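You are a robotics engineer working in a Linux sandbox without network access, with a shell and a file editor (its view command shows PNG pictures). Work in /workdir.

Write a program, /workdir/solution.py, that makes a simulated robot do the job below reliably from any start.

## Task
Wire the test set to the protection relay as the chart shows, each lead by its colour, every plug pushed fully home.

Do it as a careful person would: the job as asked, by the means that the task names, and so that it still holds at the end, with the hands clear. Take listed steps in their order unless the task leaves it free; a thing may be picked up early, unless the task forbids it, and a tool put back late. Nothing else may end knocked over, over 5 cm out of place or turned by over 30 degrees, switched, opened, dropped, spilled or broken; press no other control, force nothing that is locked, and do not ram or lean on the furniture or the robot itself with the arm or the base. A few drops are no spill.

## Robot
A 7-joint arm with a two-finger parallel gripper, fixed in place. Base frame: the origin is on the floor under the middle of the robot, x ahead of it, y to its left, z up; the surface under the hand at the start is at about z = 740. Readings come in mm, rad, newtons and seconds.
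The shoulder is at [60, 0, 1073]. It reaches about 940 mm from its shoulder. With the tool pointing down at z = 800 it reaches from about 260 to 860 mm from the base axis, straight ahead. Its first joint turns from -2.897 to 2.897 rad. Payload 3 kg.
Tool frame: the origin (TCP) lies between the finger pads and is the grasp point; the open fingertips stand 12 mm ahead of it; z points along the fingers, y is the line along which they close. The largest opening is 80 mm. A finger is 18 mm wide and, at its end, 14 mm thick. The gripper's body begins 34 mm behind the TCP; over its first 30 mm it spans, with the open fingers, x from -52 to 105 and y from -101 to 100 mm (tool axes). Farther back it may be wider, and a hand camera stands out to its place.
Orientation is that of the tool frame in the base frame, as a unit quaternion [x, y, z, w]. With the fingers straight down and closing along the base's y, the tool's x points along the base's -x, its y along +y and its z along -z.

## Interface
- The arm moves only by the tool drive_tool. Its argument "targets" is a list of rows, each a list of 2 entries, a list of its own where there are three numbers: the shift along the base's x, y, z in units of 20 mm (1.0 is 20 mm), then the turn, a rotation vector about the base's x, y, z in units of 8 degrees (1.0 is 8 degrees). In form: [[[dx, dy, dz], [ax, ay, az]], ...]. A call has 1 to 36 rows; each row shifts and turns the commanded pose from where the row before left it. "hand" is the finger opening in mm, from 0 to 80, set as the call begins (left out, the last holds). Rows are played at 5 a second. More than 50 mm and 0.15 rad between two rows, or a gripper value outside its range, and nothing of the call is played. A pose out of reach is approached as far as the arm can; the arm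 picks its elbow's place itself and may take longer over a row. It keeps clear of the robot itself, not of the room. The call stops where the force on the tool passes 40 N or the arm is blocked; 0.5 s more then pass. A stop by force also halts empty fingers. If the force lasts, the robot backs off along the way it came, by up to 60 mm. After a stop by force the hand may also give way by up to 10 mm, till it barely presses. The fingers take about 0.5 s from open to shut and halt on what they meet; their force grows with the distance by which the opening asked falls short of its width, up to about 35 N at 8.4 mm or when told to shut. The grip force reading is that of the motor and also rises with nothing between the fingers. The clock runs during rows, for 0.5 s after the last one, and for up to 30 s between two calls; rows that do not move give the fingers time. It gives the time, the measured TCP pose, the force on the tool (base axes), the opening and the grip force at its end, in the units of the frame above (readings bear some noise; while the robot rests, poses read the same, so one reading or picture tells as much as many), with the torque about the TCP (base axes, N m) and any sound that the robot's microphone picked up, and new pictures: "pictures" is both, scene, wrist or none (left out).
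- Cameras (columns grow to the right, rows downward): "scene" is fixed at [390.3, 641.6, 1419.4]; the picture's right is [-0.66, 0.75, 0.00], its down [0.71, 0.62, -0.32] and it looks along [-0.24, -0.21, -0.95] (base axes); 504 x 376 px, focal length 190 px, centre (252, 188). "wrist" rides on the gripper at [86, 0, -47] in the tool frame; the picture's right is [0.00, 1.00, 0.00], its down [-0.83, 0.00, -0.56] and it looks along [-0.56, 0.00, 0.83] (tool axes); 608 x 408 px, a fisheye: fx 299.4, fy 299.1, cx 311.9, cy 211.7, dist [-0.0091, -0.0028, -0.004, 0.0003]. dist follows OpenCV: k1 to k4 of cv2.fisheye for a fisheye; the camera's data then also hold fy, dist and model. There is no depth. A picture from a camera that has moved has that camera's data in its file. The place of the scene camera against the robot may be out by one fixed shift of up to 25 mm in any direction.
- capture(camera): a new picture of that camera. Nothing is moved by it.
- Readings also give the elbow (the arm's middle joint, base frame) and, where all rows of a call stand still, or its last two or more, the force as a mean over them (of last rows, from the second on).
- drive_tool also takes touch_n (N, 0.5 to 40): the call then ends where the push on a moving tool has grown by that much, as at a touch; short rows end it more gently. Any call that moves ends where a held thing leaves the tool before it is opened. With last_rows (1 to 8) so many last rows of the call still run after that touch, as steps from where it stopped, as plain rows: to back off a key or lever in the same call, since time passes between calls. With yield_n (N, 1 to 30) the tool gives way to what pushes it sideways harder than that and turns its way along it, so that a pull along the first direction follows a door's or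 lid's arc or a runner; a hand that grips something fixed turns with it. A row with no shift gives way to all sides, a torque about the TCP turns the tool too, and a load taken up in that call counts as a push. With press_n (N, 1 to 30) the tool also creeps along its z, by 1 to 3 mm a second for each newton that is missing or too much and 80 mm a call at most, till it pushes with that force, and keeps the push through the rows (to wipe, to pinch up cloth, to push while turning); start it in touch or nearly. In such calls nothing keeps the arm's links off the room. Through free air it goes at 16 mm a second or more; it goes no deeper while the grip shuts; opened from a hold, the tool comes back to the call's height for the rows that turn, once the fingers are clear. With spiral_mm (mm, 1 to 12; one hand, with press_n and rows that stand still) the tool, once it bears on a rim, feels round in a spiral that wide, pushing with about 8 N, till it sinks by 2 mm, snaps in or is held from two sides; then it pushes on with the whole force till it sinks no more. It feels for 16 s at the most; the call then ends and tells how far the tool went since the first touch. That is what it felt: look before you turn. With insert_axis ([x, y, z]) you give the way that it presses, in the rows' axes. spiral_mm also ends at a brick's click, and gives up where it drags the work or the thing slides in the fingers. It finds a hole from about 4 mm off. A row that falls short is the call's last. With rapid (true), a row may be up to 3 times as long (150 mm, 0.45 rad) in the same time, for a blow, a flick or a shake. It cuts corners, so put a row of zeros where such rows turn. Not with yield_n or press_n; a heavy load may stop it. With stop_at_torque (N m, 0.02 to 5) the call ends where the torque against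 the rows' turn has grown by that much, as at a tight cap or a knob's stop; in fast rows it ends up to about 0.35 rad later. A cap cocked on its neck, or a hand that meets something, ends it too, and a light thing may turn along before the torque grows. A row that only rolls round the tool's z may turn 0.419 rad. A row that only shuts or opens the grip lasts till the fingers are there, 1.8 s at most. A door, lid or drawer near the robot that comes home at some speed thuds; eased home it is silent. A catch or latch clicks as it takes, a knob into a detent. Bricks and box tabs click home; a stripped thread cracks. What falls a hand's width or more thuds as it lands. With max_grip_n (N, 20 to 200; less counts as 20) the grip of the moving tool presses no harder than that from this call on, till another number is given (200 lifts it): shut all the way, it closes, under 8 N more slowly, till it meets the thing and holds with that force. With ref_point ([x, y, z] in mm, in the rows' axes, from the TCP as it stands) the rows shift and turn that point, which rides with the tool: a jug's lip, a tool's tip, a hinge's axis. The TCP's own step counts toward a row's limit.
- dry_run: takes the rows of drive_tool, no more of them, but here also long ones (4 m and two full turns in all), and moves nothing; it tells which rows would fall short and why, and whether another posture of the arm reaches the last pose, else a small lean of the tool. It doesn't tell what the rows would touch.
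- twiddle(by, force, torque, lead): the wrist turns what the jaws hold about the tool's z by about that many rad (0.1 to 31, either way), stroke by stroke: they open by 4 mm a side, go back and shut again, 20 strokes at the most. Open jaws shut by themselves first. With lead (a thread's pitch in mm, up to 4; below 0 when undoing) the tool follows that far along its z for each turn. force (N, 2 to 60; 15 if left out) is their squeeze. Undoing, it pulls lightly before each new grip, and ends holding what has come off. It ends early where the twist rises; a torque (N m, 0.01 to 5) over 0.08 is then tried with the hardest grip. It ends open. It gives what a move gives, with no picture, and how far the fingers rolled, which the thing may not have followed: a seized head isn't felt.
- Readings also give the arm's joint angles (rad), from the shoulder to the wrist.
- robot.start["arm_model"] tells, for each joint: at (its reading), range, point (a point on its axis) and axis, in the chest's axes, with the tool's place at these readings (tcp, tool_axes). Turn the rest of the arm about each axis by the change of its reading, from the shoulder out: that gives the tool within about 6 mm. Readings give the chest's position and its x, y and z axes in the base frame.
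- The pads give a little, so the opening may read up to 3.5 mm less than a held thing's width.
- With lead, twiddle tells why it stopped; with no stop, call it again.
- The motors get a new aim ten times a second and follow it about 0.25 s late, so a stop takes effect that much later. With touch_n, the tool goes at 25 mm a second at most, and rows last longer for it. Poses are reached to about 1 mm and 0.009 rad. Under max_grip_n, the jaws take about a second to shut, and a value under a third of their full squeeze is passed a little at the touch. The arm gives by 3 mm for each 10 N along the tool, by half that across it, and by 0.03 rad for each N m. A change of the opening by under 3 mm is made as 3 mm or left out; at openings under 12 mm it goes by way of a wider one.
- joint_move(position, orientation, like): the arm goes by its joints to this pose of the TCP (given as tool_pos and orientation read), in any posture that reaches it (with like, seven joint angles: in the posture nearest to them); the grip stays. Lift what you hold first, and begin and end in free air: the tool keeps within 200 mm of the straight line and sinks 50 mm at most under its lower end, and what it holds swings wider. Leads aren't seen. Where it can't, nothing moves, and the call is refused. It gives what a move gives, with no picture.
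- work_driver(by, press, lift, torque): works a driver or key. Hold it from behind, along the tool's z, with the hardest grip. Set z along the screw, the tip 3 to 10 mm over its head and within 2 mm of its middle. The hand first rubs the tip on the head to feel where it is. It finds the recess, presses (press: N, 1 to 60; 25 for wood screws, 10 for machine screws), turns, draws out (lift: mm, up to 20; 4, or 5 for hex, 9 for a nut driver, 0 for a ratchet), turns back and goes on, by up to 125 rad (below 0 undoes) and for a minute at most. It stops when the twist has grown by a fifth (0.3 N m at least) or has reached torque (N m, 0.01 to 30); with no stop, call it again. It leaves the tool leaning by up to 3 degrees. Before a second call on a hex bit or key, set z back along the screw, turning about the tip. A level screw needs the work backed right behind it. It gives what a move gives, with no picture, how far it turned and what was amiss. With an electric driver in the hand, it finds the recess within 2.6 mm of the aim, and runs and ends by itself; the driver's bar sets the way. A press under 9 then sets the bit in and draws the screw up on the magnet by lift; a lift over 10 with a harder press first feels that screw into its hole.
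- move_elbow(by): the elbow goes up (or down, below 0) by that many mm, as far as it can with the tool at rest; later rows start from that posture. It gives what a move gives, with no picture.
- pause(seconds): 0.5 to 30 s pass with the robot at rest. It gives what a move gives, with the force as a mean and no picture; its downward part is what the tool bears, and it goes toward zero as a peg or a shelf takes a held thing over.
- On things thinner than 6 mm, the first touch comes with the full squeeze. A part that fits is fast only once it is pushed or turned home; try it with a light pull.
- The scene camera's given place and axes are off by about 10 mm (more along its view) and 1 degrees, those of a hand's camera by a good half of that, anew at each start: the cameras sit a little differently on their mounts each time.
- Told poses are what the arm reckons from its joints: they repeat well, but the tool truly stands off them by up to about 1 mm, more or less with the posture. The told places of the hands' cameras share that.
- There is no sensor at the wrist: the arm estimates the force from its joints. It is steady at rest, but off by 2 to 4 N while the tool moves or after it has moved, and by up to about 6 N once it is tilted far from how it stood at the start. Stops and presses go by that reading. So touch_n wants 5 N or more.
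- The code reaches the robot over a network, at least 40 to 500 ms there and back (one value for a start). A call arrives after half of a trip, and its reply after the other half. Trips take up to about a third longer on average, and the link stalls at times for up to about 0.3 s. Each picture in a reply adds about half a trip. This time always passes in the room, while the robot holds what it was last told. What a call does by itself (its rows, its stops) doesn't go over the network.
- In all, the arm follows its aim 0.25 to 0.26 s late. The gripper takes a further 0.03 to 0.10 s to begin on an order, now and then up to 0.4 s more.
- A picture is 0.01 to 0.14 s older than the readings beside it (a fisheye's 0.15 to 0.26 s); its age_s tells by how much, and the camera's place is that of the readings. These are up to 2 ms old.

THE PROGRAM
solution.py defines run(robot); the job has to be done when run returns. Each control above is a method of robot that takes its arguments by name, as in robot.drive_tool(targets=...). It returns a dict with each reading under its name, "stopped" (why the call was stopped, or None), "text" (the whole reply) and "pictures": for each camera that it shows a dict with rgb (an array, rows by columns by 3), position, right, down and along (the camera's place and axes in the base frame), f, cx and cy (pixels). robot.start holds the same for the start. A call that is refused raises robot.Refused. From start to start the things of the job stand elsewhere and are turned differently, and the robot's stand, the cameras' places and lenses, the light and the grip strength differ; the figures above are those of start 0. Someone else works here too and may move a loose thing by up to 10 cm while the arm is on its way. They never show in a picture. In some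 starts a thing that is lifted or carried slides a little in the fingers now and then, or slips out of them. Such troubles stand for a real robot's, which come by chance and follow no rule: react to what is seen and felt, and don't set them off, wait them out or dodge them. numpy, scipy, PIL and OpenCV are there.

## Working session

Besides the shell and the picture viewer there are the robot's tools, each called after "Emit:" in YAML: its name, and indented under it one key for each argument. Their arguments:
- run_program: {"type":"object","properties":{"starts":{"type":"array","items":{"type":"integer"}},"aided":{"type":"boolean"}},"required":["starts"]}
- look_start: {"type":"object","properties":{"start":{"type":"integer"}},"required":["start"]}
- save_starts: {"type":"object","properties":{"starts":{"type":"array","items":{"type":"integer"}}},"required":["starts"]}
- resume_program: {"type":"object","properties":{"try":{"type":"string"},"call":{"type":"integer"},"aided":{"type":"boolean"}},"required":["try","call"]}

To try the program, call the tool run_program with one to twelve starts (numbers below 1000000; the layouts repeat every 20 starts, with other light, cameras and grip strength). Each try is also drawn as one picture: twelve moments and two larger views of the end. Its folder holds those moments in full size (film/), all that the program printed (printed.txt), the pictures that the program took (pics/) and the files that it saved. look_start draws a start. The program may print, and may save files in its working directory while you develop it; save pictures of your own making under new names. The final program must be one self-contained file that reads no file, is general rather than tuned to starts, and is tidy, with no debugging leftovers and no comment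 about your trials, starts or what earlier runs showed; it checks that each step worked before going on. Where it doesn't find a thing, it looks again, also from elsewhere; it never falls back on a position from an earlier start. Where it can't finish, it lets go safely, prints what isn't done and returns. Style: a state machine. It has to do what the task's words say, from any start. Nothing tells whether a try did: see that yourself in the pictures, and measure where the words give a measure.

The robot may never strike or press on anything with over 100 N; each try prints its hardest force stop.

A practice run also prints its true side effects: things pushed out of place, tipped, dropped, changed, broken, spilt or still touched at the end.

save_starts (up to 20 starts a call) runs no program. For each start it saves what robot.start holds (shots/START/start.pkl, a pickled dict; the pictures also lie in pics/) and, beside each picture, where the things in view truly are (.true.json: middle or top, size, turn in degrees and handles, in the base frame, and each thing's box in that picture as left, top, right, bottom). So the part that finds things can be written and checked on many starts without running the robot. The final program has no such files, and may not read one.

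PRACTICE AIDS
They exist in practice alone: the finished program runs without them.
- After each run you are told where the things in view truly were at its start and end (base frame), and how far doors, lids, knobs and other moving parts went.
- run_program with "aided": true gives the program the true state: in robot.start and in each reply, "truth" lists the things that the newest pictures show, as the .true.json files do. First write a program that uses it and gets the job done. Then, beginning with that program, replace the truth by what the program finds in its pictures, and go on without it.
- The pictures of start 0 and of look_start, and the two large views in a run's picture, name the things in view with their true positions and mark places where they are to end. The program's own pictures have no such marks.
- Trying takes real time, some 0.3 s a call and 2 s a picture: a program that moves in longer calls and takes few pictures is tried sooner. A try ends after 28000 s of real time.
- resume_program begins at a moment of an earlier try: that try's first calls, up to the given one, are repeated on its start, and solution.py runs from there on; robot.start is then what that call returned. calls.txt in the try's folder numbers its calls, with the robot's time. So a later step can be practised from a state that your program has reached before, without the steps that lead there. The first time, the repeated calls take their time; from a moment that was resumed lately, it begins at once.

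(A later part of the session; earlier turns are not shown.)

```bash
cd /workdir; cat > my/base.py <<'E'
import numpy as np, pickle, os
from scipy.spatial.transform import Rotation as Rot
DOWN=np.diag([-1.,1,-1])
def ori(yaw,tilt=0):
    return Rot.from_euler('z',yaw,degrees=True).as_matrix()@Rot.from_euler('y',-tilt,degrees=True).as_matrix()@DOWN
class Arm:
    def __init__(s,robot):
        s.r=robot; s.last=robot.start; s.log=[]
    @property
    def p(s): return np.array(s.last['tool_pos'],float)
    @property
    def R(s): return Rot.from_quat(s.last['orientation']).as_matrix()
    def go(s,p,R=None,step=40,**kw):
        R=s.R if R is None else R
        d=np.array(p,float)-s.p; w=Rot.from_matrix(R@s.R.T).as_rotvec()
        n=int(max(1,np.ceil(np.linalg.norm(d)/step),np.ceil(np.linalg.norm(w)/0.13)))
        rows=[[list(map(float,d/n/20)),list(map(float,np.degrees(w)/n/8))]]*n
        s.last=s.r.drive_tool(targets=rows,**kw)
        s.log.append(s.last)
        print('go',np.round(p,1),'->',s.last['tool_pos'],'rot err',np.round(np.degrees(Rot.from_matrix(R@s.R.T).as_rotvec()),2),'F',s.last['contact_force'],'gap',s.last['finger_gap'],s.last['stopped'],'t',s.last['t'])
        return s.last
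    def save(s):
        pickle.dump(s.log,open('log.pkl','wb'))
E
cat > solution.py <<'E'
import sys,os,time
print(os.getcwd(), os.path.exists('/workdir/my/base.py'))
E
cat my/base.py >> solution.py
cat >> solution.py <<'E'
def run(robot):
    a=Arm(robot)
    a.go([520,-60,1000],ori(0),pictures='both')
    print(a.last['text'])
    a.go([600,60,900],ori(0,10),pictures='both')
    a.go([600,60,860],ori(0,25),pictures='both')
    a.go([620,-160,860],ori(0,25),pictures='both')
    a.go([620,-160,830],ori(0,0),pictures='both')
    a.go([720,-60,960],ori(0,30),pictures='both')
    a.go([760,-60,960],ori(0,0),pictures='both')
    a.go([600,-176,830],ori(-16,0),pictures='wrist',hand=30)
    a.go([600,-176,790],ori(-16,0),pictures='wrist')
    a.save()
E
```

```text
(no output)
```

Emit:
run_program:
  starts: [1]

```text
start 1: the program ran to its end; ended at 17 s after 9 calls; force stops 0; side effects: none; picture: runs/003_start1/film.png
truly, at the start (base frame, mm): red test lead middle [469.0, -156.0, 743.0]; red plug middle [608.0, -176.0, 746.0], turned -106.0 degrees; red plug middle [601.0, -221.0, 746.0], turned -106.0 degrees; yellow test lead middle [543.0, 172.0, 743.0]; yellow plug middle [679.0, 218.0, 746.0], turned -80.0 degrees; yellow plug middle [687.0, 173.0, 746.0], turned -80.0 degrees; blue test lead middle [354.0, -234.0, 742.0]; blue plug middle [503.0, -242.0, 746.0], turned -97.0 degrees; blue plug middle [483.0, -269.0, 746.0], turned -93.0 degrees; black test lead middle [418.0, -25.0, 743.0]; black plug middle [556.0, 12.0, 746.0], turned -84.0 degrees; black plug middle [561.0, -32.0, 746.0], turned -84.0 degrees; green test lead middle [436.0, -349.0, 743.0]; green plug middle [577.0, -379.0, 746.0], turned -107.0 degrees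; green plug middle [559.0, -419.0, 746.0], turned -119.0 degrees; white test lead middle [450.0, -89.0, 745.0]
truly, at the end (base frame, mm): red test lead middle [469.0, -156.0, 743.0]; red plug middle [608.0, -176.0, 746.0], turned -106.0 degrees; red plug middle [601.0, -221.0, 746.0], turned -106.0 degrees; yellow test lead middle [543.0, 172.0, 743.0]; yellow plug middle [679.0, 218.0, 746.0], turned -80.0 degrees; yellow plug middle [687.0, 173.0, 746.0], turned -80.0 degrees; blue test lead middle [354.0, -234.0, 742.0]; blue plug middle [503.0, -242.0, 746.0], turned -97.0 degrees; blue plug middle [483.0, -269.0, 746.0], turned -93.0 degrees; black test lead middle [418.0, -25.0, 743.0]; black plug middle [556.0, 12.0, 746.0], turned -84.0 degrees; black plug middle [561.0, -32.0, 746.0], turned -84.0 degrees; green test lead middle [436.0, -349.0, 743.0]; green plug middle [577.0, -379.0, 746.0], turned -107.0 degrees; green plug middle [559.0, -419.0, 746.0], turned -119.0 degrees; white test lead middle [450.0, -89.0, 745.0]
/workdir/runs/003_start1 True
go [ 520  -60 1000] -> [519.8, -59.3, 999.0] rot err [ 0.    0.   -0.11] F [0.4, -1.1, 0.6] gap 80.1 None t 2.2
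t: 2.2
tool_pos: [519.8, -59.3, 999.0]
orientation: [-0.001, 1.0, 0.0, 0.0]
contact_force: [0.4, -1.1, 0.6]
ft_torque: [0.16, -0.08, -0.04]
finger_gap: 80.1
grasp_force: 0.1
joint angles: [-0.325, -0.157, 0.195, 2.447, 0.04, 0.85, -0.161]
elbow: [94.0, 4.9, 1398.1]
joints allow a turn about the tool's z of: [2.269, -3.491]
chest position: [0.1, -0.1, 1073.0]
chest axes: [[1.0, 0.0001, 0.0], [-0.0001, 1.0, 0.0], [0.0, 0.0, 1.0]]
go [600  60 900] -> [599.8, 60.1, 900.4] rot err [-0.03 -0.24  0.34] F [1.1, -1.5, 0.6] gap 80.1 None t 4.0
go [600  60 860] -> [599.5, 60.0, 860.1] rot err [-0.2   0.41 -0.16] F [0.0, -3.0, 0.8] gap 80.1 None t 5.5
go [ 620 -160  860] -> [620.2, -160.8, 861.1] rot err [ 0.36 -0.18 -0.04] F [1.7, -3.5, -0.1] gap 80.1 None t 7.8
go [ 620 -160  830] -> [619.4, -159.5, 829.6] rot err [-0.11  0.11  0.  ] F [1.7, -0.7, 1.2] gap 80.1 None t 9.4
go [720 -60 960] -> [720.8, -59.9, 960.1] rot err [-0.19 -0.09 -0.17] F [0.4, -4.8, 1.1] gap 80.1 None t 11.5
go [760 -60 960] -> [759.1, -60.7, 959.8] rot err [ 0.34 -0.11  0.  ] F [0.6, -0.4, 2.3] gap 80.1 None t 13.3
go [ 600 -176  830] -> [599.9, -175.8, 830.1] rot err [-0.1   0.13  0.1 ] F [1.6, -1.5, 1.9] gap 29.8 None t 15.4
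go [ 600 -176  790] -> [600.6, -176.0, 790.1] rot err [0.  0.  0.1] F [-0.3, -1.2, 1.7] gap 29.8 None t 16.6
```

```bash
cd /workdir; ls runs/003_start1 runs/003_start1/*/; cat runs/003_start1/calls.txt | cut -c1-200; cat > my/tile.py <<'E'
import sys,cv2,numpy as np
out=sys.argv[1]; cols=int(sys.argv[2]); sc=float(sys.argv[3]); fs=sys.argv[4:]
ims=[cv2.imread(f) for f in fs]
ims=[cv2.resize(i,None,fx=sc,fy=sc,interpolation=cv2.INTER_CUBIC if sc>1 else cv2.INTER_AREA) for i in ims]
H=max(i.shape[0] for i in ims);W=max(i.shape[1] for i in ims)
rows=(len(ims)+cols-1)//cols
o=np.zeros((rows*H,cols*W,3),np.uint8)
for k,(i,f) in enumerate(zip(ims,fs)):
    cv2.putText(i,f.split('/')[-1][:-4],(3,14),0,0.5,(0,255,255),1)
    o[k//cols*H:k//cols*H+i.shape[0],k%cols*W:k%cols*W+i.shape[1]]=i
cv2.imwrite(out,o)
E
python3 my/tile.py my/t.png 3 1 runs/003_start1/pics/00[1-9]_wrist.png
```

```text
runs/003_start1:
calls.txt
film
film.png
log.pkl
pics
printed.txt
solution.py

runs/003_start1/film/:
00_0s.png
01_2s.png
02_2s.png
03_4s.png
04_6s.png
05_8s.png
06_8s.png
07_9s.png
08_11s.png
09_13s.png
10_13s.png
11_17s.png

runs/003_start1/pics/:
000_scene.json
000_scene.png
000_wrist.json
000_wrist.png
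001_scene.json
001_scene.png
001_wrist.json
001_wrist.png
002_scene.json
002_scene.png
002_wrist.json
002_wrist.png
003_scene.json
003_scene.png
003_wrist.json
003_wrist.png
004_scene.json
004_scene.png
004_wrist.json
004_wrist.png
005_scene.json
005_scene.png
005_wrist.json
005_wrist.png
006_scene.json
006_scene.png
006_wrist.json
006_wrist.png
007_scene.json
007_scene.png
007_wrist.json
007_wrist.png
008_wrist.json
008_wrist.png
009_wrist.json
009_wrist.png
1 2.2 s drive_tool
2 4.0 s drive_tool
3 5.5 s drive_tool
4 7.8 s drive_tool
5 9.4 s drive_tool
6 11.5 s drive_tool
7 13.3 s drive_tool
8 15.4 s drive_tool
9 16.6 s drive_tool
```

View /workdir/my/t.png

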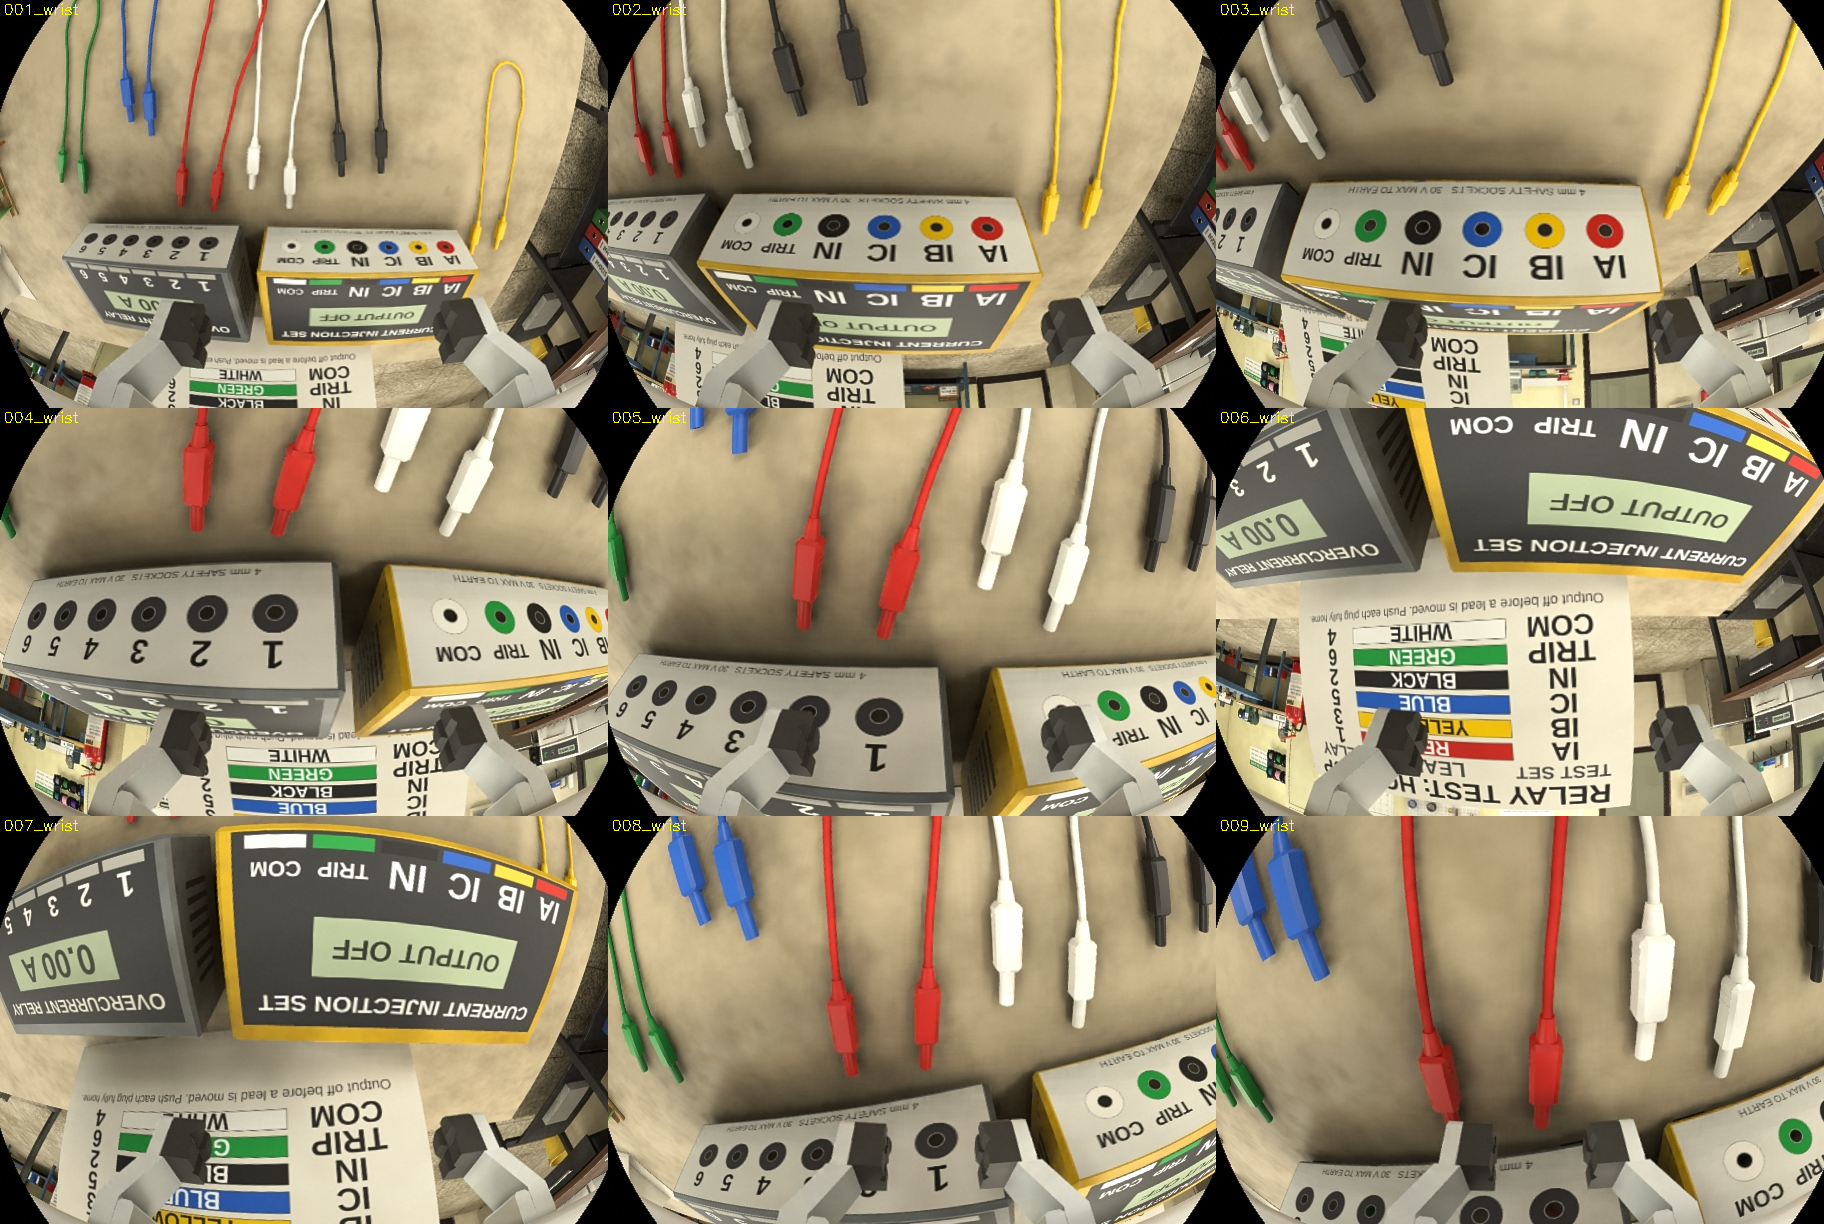

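View /workdir/runs/003_start1/film.png

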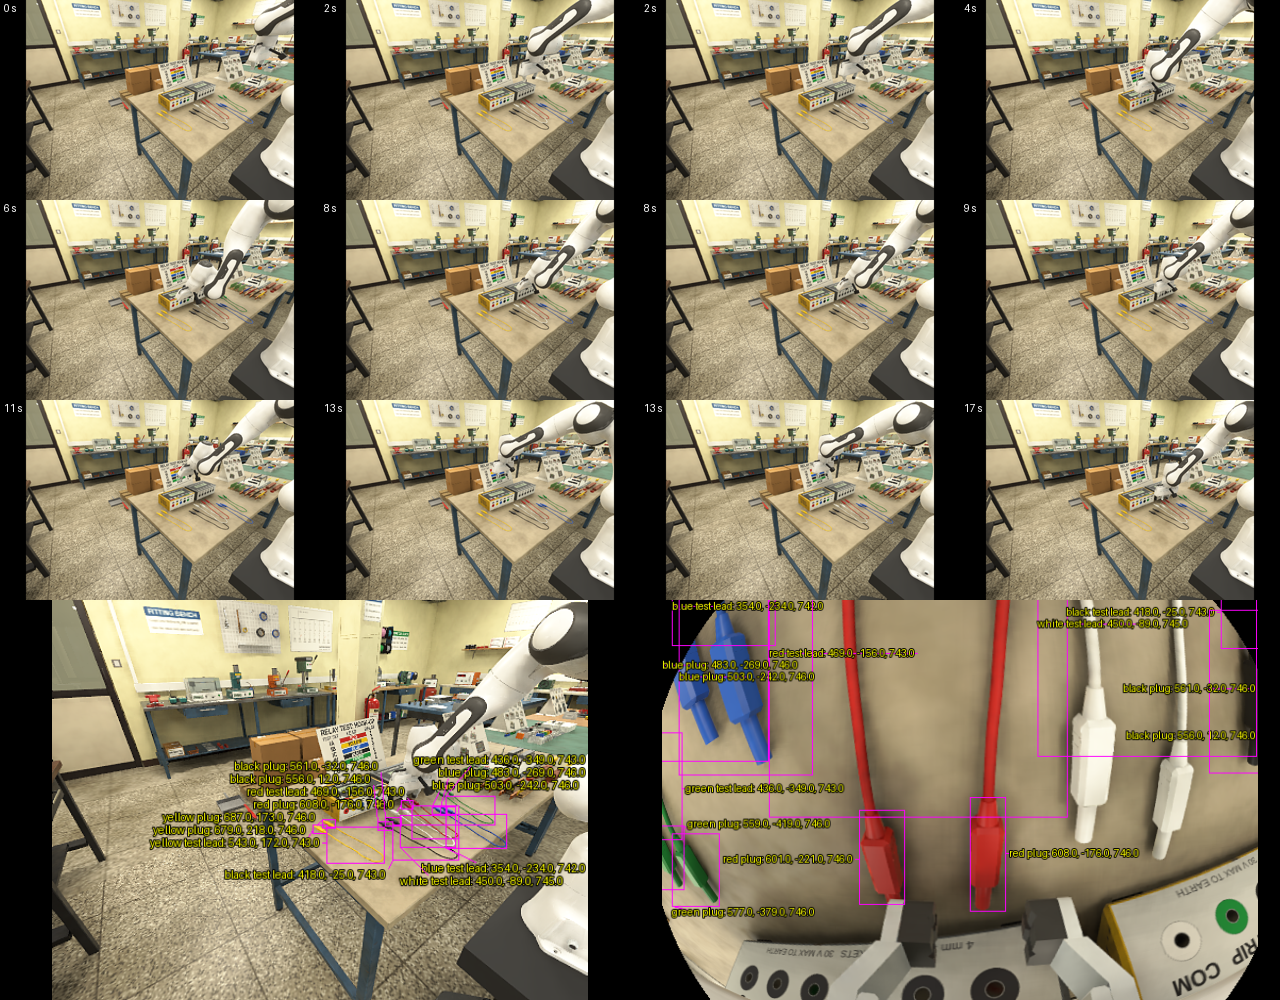

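```bash
cd /workdir; cat > my/cam.py <<'E'
import numpy as np, json, cv2
class Cam:
    def __init__(s,d):
        s.pos=np.array(d['position'],float)
        M=np.array([d['right'],d['down'],d['along']],float).T
        u,_,v=np.linalg.svd(M); s.R=u@v
        s.f=np.array([d['f'],d.get('fy',d['f'])]); s.c=np.array([d['cx'],d['cy']]); s.k=d.get('dist'); s.rgb=d.get('rgb')
    def proj(s,P):
        q=(np.asarray(P,float)-s.pos)@s.R
        if s.k is None: return q[...,:2]/q[...,2:]*s.f+s.c
        r=np.hypot(q[...,0],q[...,1])+1e-12; t=np.arctan2(r,q[...,2]); t2=t*t;k=s.k
        td=t*(1+t2*(k[0]+t2*(k[1]+t2*(k[2]+t2*k[3]))))
        return q[...,:2]*(td/r)[...,None]*s.f+s.c
    def ray(s,uv):
        m=(np.asarray(uv,float)-s.c)/s.f
        if s.k is None:
            d=np.concatenate([m,np.ones_like(m[...,:1])],-1); d/=np.linalg.norm(d,axis=-1,keepdims=True); return d@s.R.T
        td=np.linalg.norm(m,axis=-1)+1e-12; t=td.copy();k=s.k
        for _ in range(8):
            t2=t*t; t=td/(1+t2*(k[0]+t2*(k[1]+t2*(k[2]+t2*k[3]))))
        d=np.concatenate([m*(np.sin(t)/td)[...,None],np.cos(t)[...,None]],-1)
        return d@s.R.T
def load(pre):
    d=json.load(open(pre+'.json')); d['rgb']=cv2.imread(pre+'.png')[:,:,::-1]; return Cam(d)
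def tri(obs):
    A=np.zeros((3,3));b=np.zeros(3)
    for c,uv in obs:
        d=c.ray(uv);M=np.eye(3)-np.outer(d,d);A+=M;b+=M@c.pos
    P=np.linalg.solve(A,b); return P,[np.round(c.proj(P)-uv,1).tolist() for c,uv in obs]
E
cat > my/t1.py <<'E'
from cam import *
C={i:load(f'../runs/003_start1/pics/00{i}_wrist') for i in range(1,10)}
def o(i,x,y): return (C[i],np.array([x-608*((i-1)%3),y-408*((i-1)//3)],float))
pts={'IA':[o(1,445,247),o(2,987,229),o(3,1605,231)],
'IB':[o(1,418,247),o(2,936,228),o(3,1545,230),o(4,594,619)],
'IC':[o(1,388,247),o(2,884,227),o(3,1482,229),o(4,570,618),o(5,1184,692)],
'IN':[o(1,357,247),o(2,834,226),o(3,1422,227),o(4,539,617),o(5,1153,698)],
'TRIP':[o(1,324,246),o(2,788,224),o(3,1370,225),o(4,499,617),o(5,1113,705),o(8,1154,1084),o(9,1795,1136)],
'COM':[o(1,291,245),o(2,747,222),o(3,1326,223),o(4,450,616),o(8,1104,1101),o(9,1744,1160)],
'1':[o(1,208,243),o(4,275,613),o(5,879,716),o(8,935,1140)],
'2':[o(1,179,242),o(4,207,613)],
'3':[o(1,154,241),o(4,148,614),o(5,747,706)],
'6':[o(1,89,239),o(4,37,616),o(5,636,686),o(8,708,1155)],
'TS top front right':[o(1,258,271),o(2,698,262),o(4,354,735),o(7,217,829)],
'TS top front left':[o(1,478,274),o(2,1042,272),o(3,1662,293)],
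'TS top back right':[o(1,265,343),o(7,234,1039),o(6,1452,571)],
'TS bot front right':[o(1,267,228),o(4,388,566),o(5,994,669),o(8,1033,1073)],
'RL bot front left':[o(1,237,226),o(4,332,563),o(5,938,668),o(8,984,1085)],
'RL top front left':[o(1,237,269),o(4,339,707),o(5,948,797),o(7,172,839)],
}
for k,v in pts.items():
    P,r=tri(v);print(k,np.round(P,1),r)
im=cv2.imread('../runs/003_start1/pics/009_wrist.png');a=cv2.resize(im[60:408,180:560],None,fx=3,fy=3,interpolation=cv2.INTER_CUBIC)
im=cv2.imread('../runs/003_start1/pics/003_wrist.png');b=cv2.resize(im[0:348,80:280],None,fx=3,fy=3,interpolation=cv2.INTER_CUBIC)
cv2.imwrite('t.png',np.hstack([a,b]))
E
cd my; python3 t1.py
```

```text
IA [667.8 109.6 782.7] [[0.3, 0.9], [-0.5, -1.6], [-0.0, 0.1]]
IB [664.6  71.2 782.8] [[0.4, -0.1], [-0.5, -3.1], [0.5, -0.6], [-0.8, 3.1]]
IC [662.8  32.9 783.1] [[1.1, -0.4], [-1.4, -3.5], [0.8, -0.6], [-0.2, 3.1], [-1.0, 1.4]]
IN [661.9  -5.1 783. ] [[0.9, -0.5], [-1.8, -3.5], [1.7, 0.0], [-0.1, 3.1], [-1.3, 1.5]]
TRIP [660.8 -43.3 782.8] [[1.4, -0.1], [-2.1, -2.9], [1.3, 0.3], [0.2, 1.7], [-1.8, 0.7], [1.1, 1.9], [-0.8, -0.9]]
COM [659.4 -81.7 782.9] [[1.3, -0.1], [-1.7, -2.4], [1.1, 0.5], [-1.1, 1.1], [1.7, 2.2], [-2.2, -0.6]]
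1 [ 657.  -182.1  782.7] [[1.3, -1.1], [-1.8, 0.1], [-2.9, -0.7], [2.3, 2.7]]
2 [ 658.3 -221.8  782.6] [[1.3, -0.3], [-2.7, 1.0]]
3 [ 659.8 -261.4  781.5] [[0.3, 0.0], [-0.5, -0.2], [-0.2, 0.3]]
6 [ 663.2 -386.   779.3] [[-0.3, -0.7], [-0.4, -1.8], [0.2, -0.4], [1.2, 3.0]]
TS top front right [ 660.9 -121.7  832.5] [[-5.9, 5.1], [-11.1, 3.7], [39.0, -29.5], [-10.2, 8.9]]
TS top front left [675.8 145.6 822.7] [[0.7, -1.3], [-0.7, 3.5], [-0.5, -1.7]]
TS top back right [ 807.7 -121.7  826.3] [[2.3, -0.4], [0.2, 1.1], [-4.6, -0.0]]
TS bot front right [ 660.1 -115.   745.7] [[0.6, -2.0], [-1.7, 0.5], [-2.4, 0.4], [3.3, 2.3]]
RL bot front left [ 650.8 -150.3  753.8] [[1.4, -2.3], [-0.5, 2.0], [-1.9, 0.6], [-0.0, 2.5]]
RL top front left [ 657.9 -145.1  829.1] [[-6.2, 2.1], [6.9, -8.6], [6.3, 2.5], [1.0, 0.5]]
```

View /workdir/my/t.png

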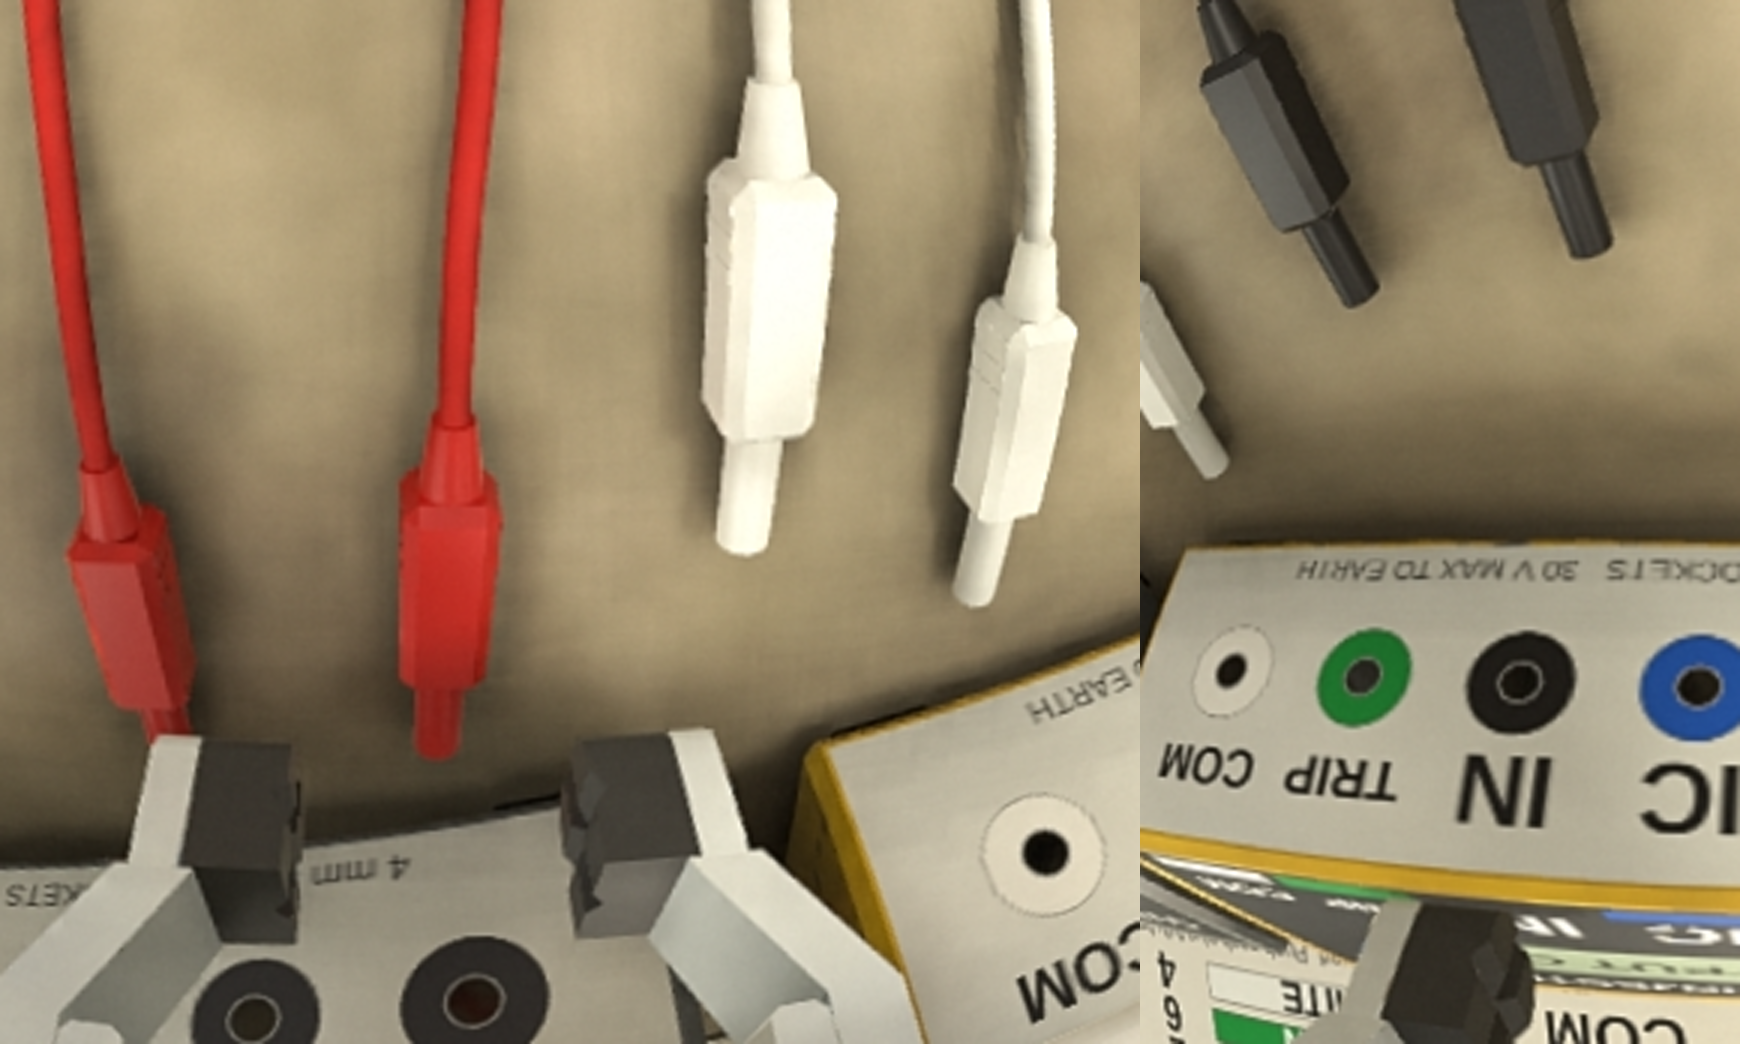

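```bash
cd /workdir; python3 - <<'E'
import re
s=open('my/base.py').read()
s=s.replace("def go(s,p,R=None,step=40,**kw):","def go(s,p,R=None,step=40,hold=0,**kw):").replace("]]*n\n","]]*n+[[[0,0,0],[0,0,0]]]*hold\n")
open('my/base.py','w').write(s)
E
cat > solution.py <<'E'
import sys
sys.path.insert(0,'/workdir/my')
from base import *
def run(robot):
    a=Arm(robot)
    kw=dict(pictures='wrist',hold=3)
    a.go([520,-100,950],ori(0),**kw)
    a.go([600,15,880],ori(0,25),**kw)
    a.go([600,-60,880],ori(35,15),**kw)
    a.go([600,80,880],ori(-35,15),**kw)
    a.go([570,15,850],ori(0,0),**kw)
    a.go([520,-130,880],ori(0,25),**kw)
    a.go([600,-280,880],ori(0,25),**kw)
    a.go([600,-340,880],ori(35,15),**kw)
    a.go([600,-200,880],ori(-35,15),**kw)
    a.go([570,-280,850],ori(0,0),**kw)
    a.go([570,-280,850],ori(0,0),hand=12,**kw)
    a.go([570,-280,850],ori(0,0),hand=0,**kw)
    a.go([300,350,1100],ori(40,0),hand=30,pictures='both',hold=3)
    a.go([280,430,1150],ori(40,0),pictures='both',hold=3)
    a.go([280,430,1150],ori(-35,0),pictures='both',hold=3)
    a.save()
E
```

```text
(no output)
```

Emit:
run_program:
  starts: [1]

```text
start 1: the program ran to its end; ended at 40 s after 15 calls; force stops 0; side effects: none; picture: runs/004_start1/film.png
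truly, at the start (base frame, mm): red test lead middle [469.0, -156.0, 743.0]; red plug middle [608.0, -176.0, 746.0], turned -106.0 degrees; red plug middle [601.0, -221.0, 746.0], turned -106.0 degrees; yellow test lead middle [543.0, 172.0, 743.0]; yellow plug middle [679.0, 218.0, 746.0], turned -80.0 degrees; yellow plug middle [687.0, 173.0, 746.0], turned -80.0 degrees; blue test lead middle [354.0, -234.0, 742.0]; blue plug middle [503.0, -242.0, 746.0], turned -97.0 degrees; blue plug middle [483.0, -269.0, 746.0], turned -93.0 degrees; black test lead middle [418.0, -25.0, 743.0]; black plug middle [556.0, 12.0, 746.0], turned -84.0 degrees; black plug middle [561.0, -32.0, 746.0], turned -84.0 degrees; green test lead middle [436.0, -349.0, 743.0]; green plug middle [577.0, -379.0, 746.0], turned -107.0 degrees; green plug middle [559.0, -419.0, 746.0], turned -119.0 degrees; white test lead middle [450.0, -89.0, 745.0]
truly, at the end (base frame, mm): red test lead middle [469.0, -156.0, 743.0]; red plug middle [608.0, -176.0, 746.0], turned -106.0 degrees; red plug middle [601.0, -221.0, 746.0], turned -106.0 degrees; yellow test lead middle [543.0, 172.0, 743.0]; yellow plug middle [679.0, 218.0, 746.0], turned -80.0 degrees; yellow plug middle [687.0, 173.0, 746.0], turned -80.0 degrees; blue test lead middle [354.0, -234.0, 742.0]; blue plug middle [503.0, -242.0, 746.0], turned -97.0 degrees; blue plug middle [483.0, -269.0, 746.0], turned -93.0 degrees; black test lead middle [418.0, -25.0, 743.0]; black plug middle [556.0, 12.0, 746.0], turned -84.0 degrees; black plug middle [561.0, -32.0, 746.0], turned -84.0 degrees; green test lead middle [436.0, -349.0, 743.0]; green plug middle [577.0, -379.0, 746.0], turned -107.0 degrees; green plug middle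 [559.0, -419.0, 746.0], turned -119.0 degrees; white test lead middle [450.0, -89.0, 745.0]
go [ 520 -100  950] -> [519.4, -100.4, 949.6] rot err [ 0.    0.   -0.11] F [0.7, -1.5, 0.6] gap 80.1 None t 2.6
go [600  15 880] -> [600.1, 15.6, 880.4] rot err [0.   0.07 0.  ] F [-0.1, -3.3, 1.5] gap 80.1 None t 4.8
go [600 -60 880] -> [599.9, -60.5, 879.9] rot err [ 0.03 -0.06  0.14] F [0.2, -1.9, 0.7] gap 80.1 None t 7.2
go [600  80 880] -> [600.8, 80.6, 880.0] rot err [-0.01  0.07 -0.  ] F [0.1, -2.0, 1.0] gap 80.1 None t 10.5
go [570  15 850] -> [569.7, 15.5, 850.0] rot err [-0.11  0.11  0.23] F [2.4, -0.1, 1.6] gap 80.1 None t 13.1
go [ 520 -130  880] -> [520.4, -130.8, 879.8] rot err [ 0.11 -0.04  0.02] F [0.3, -2.5, 0.3] gap 80.1 None t 15.3
go [ 600 -280  880] -> [600.1, -279.8, 880.0] rot err [ 0.11 -0.04  0.02] F [-0.9, -1.9, 0.7] gap 80.1 None t 17.7
go [ 600 -340  880] -> [599.5, -339.8, 879.3] rot err [ 0.05 -0.03 -0.11] F [1.6, 0.1, 1.8] gap 80.1 None t 20.1
go [ 600 -200  880] -> [600.9, -199.8, 880.7] rot err [ 0.15  0.13 -0.13] F [1.1, -2.4, 0.3] gap 80.1 None t 23.5
go [ 570 -280  850] -> [569.8, -279.9, 850.4] rot err [-0.11 -0.23 -0.11] F [2.3, -0.8, 2.0] gap 80.1 None t 26.0
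go [ 570 -280  850] -> [570.0, -279.6, 850.4] rot err [0.11 0.11 0.34] F [2.1, -0.6, 0.7] gap 11.7 None t 27.6
go [ 570 -280  850] -> [570.2, -279.8, 849.2] rot err [ 0.11  0.11 -0.23] F [2.1, -1.4, 1.3] gap 0.0 None t 29.1
go [ 300  350 1100] -> [300.9, 348.6, 1100.0] rot err [ 0.16 -0.43  0.27] F [1.2, -0.8, 0.9] gap 29.9 None t 34.3
go [ 280  430 1150] -> [279.4, 429.7, 1150.8] rot err [-0.15  0.07 -0.13] F [0.8, -1.3, 1.1] gap 29.9 None t 36.4
go [ 280  430 1150] -> [280.8, 429.9, 1149.3] rot err [ 0.21  0.29 -0.2 ] F [0.5, -1.4, 0.9] gap 29.9 None t 40.0
```

```bash
cd /workdir; python3 my/tile.py my/t.png 3 1.2 runs/004_start1/pics/01[3-5]_scene.png runs/004_start1/pics/01[0-2]_wrist.png
```

```text
[ WARN:0@0.013] global loadsave.cpp:275 findDecoder imread_('runs/004_start1/pics/01[3-5]_scene.png'): can't open/read file: check file path/integrity
Traceback (most recent call last):
  File "/workdir/my/tile.py", line 4, in <module>
    ims=[cv2.resize(i,None,fx=sc,fy=sc,interpolation=cv2.INTER_CUBIC if sc>1 else cv2.INTER_AREA) for i in ims]
         ~~~~~~~~~~^^^^^^^^^^^^^^^^^^^^^^^^^^^^^^^^^^^^^^^^^^^^^^^^^^^^^^^^^^^^^^^^^^^^^^^^^^^^^^
cv2.error: OpenCV(4.12.0) /io/opencv/modules/imgproc/src/resize.cpp:4208: error: (-215:Assertion failed) !ssize.empty() in function 'resize'
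```

View /workdir/my/t.png

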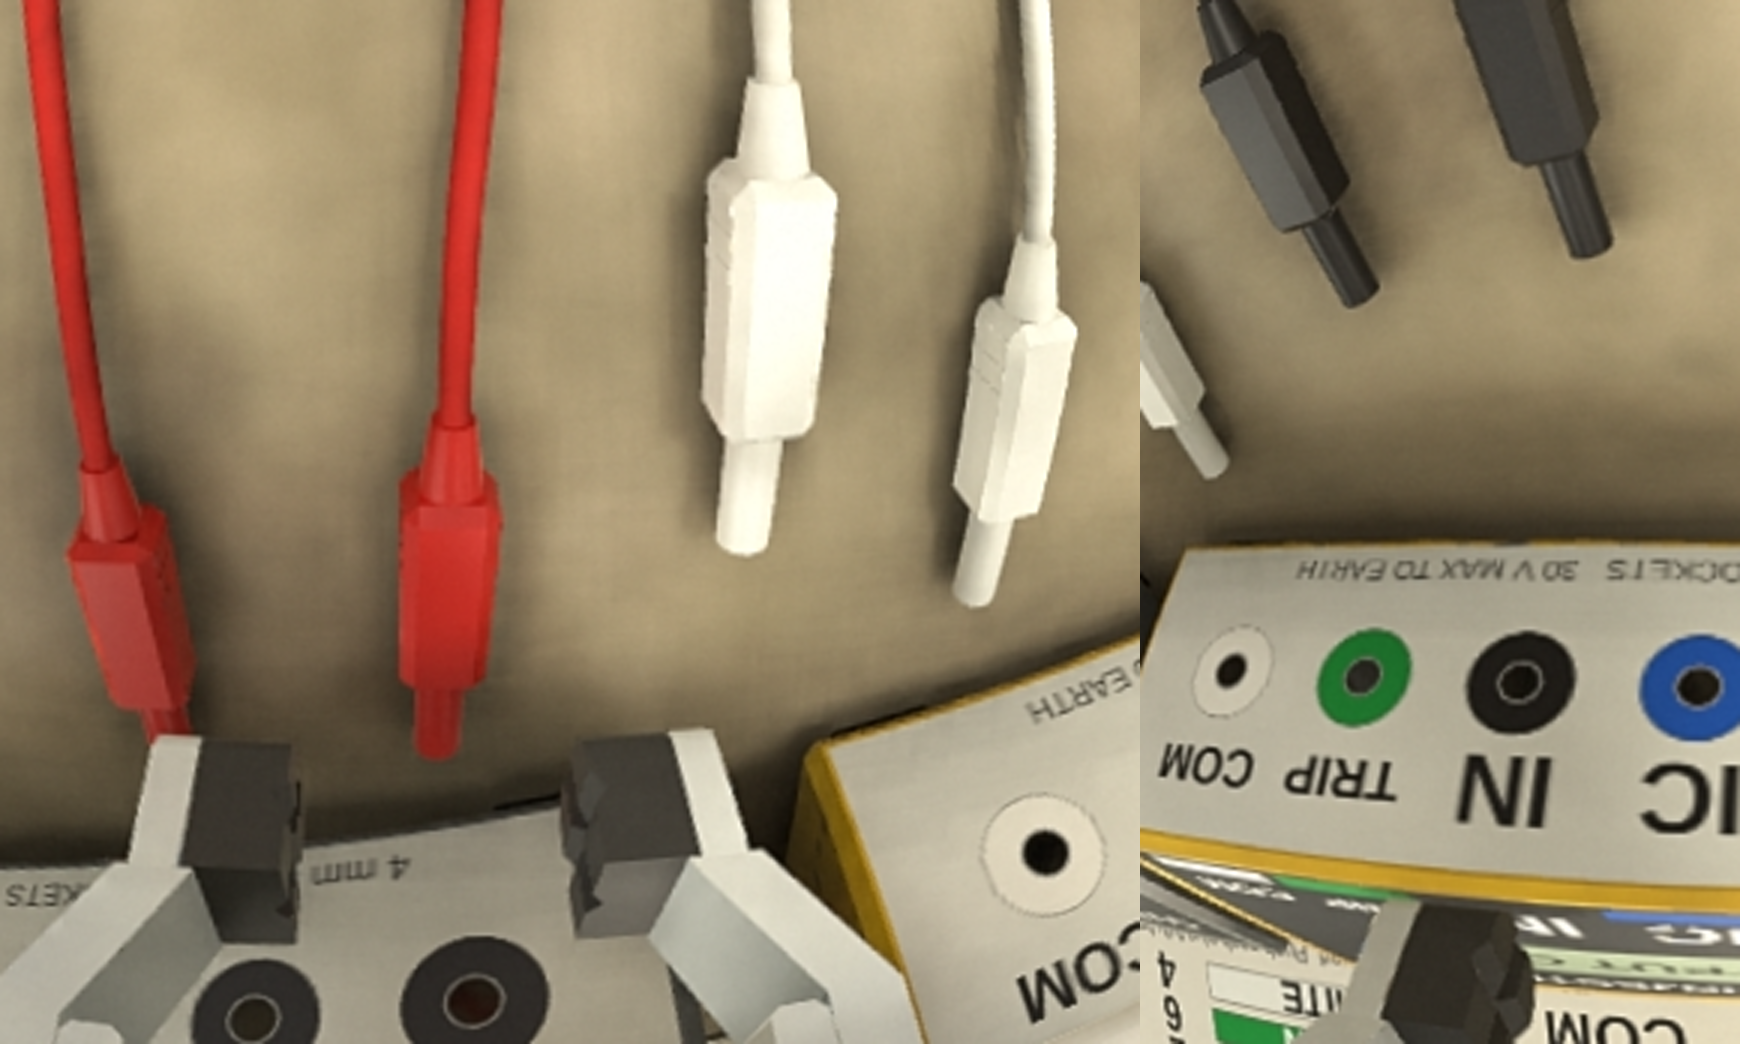

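```bash
cd /workdir; ls runs/004_start1/pics/*.png | xargs -n1 basename | tr '\n' ' '; python3 my/tile.py my/t.png 3 1 runs/004_start1/pics/00[1-3]_scene.png runs/004_start1/pics/01[0-2]_wrist.png
```

```text
000_scene.png 000_wrist.png 001_wrist.png 002_wrist.png 003_wrist.png 005_wrist.png 006_wrist.png 008_wrist.png 009_wrist.png 010_wrist.png 012_wrist.png 013_wrist.png 015_wrist.png 016_wrist.png 017_scene.png 017_wrist.png 018_scene.png 018_wrist.png 019_scene.png 019_wrist.png [ WARN:0@0.007] global loadsave.cpp:275 findDecoder imread_('runs/004_start1/pics/00[1-3]_scene.png'): can't open/read file: check file path/integrity
Traceback (most recent call last):
  File "/workdir/my/tile.py", line 4, in <module>
    ims=[cv2.resize(i,None,fx=sc,fy=sc,interpolation=cv2.INTER_CUBIC if sc>1 else cv2.INTER_AREA) for i in ims]
         ~~~~~~~~~~^^^^^^^^^^^^^^^^^^^^^^^^^^^^^^^^^^^^^^^^^^^^^^^^^^^^^^^^^^^^^^^^^^^^^^^^^^^^^^
cv2.error: OpenCV(4.12.0) /io/opencv/modules/imgproc/src/resize.cpp:4208: error: (-215:Assertion failed) !ssize.empty() in function 'resize'
```

View /workdir/my/t.png

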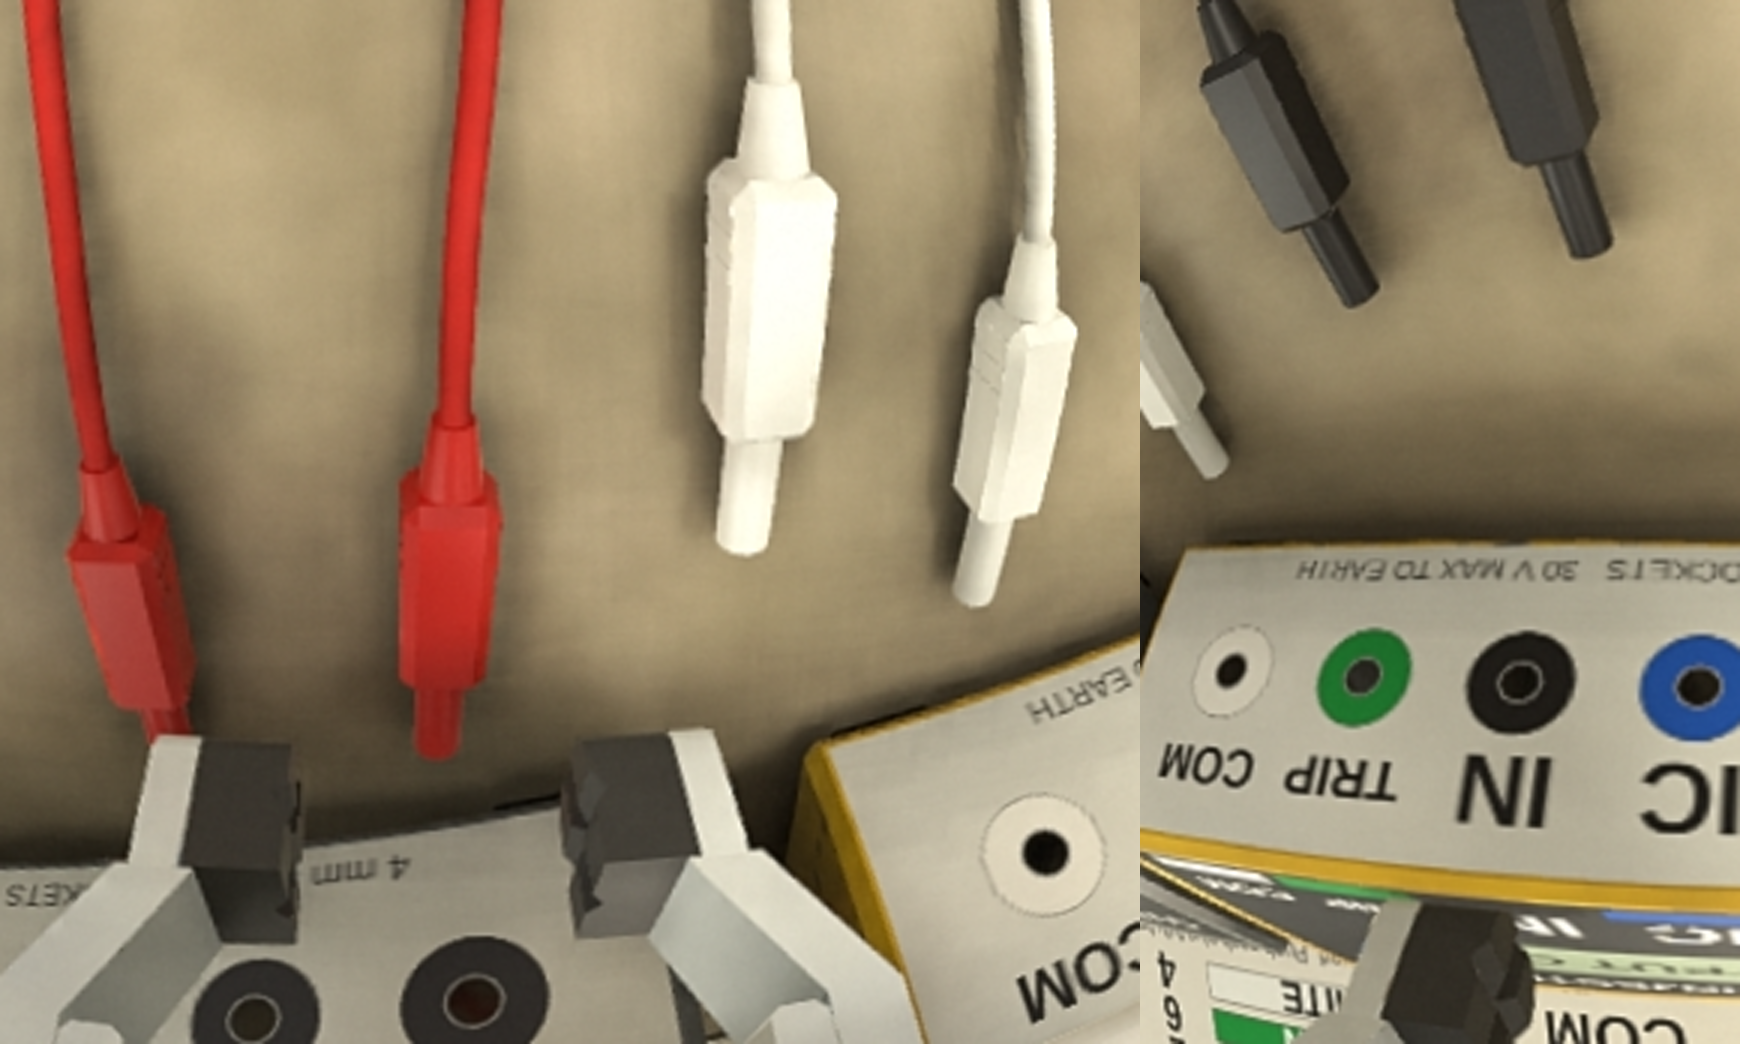

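```bash
cd /workdir; rm my/t.png; python3 my/tile.py my/t.png 3 1 runs/004_start1/pics/01[7-9]_scene.png runs/004_start1/pics/01[356]_wrist.png && echo ok
```

```text
ok
```

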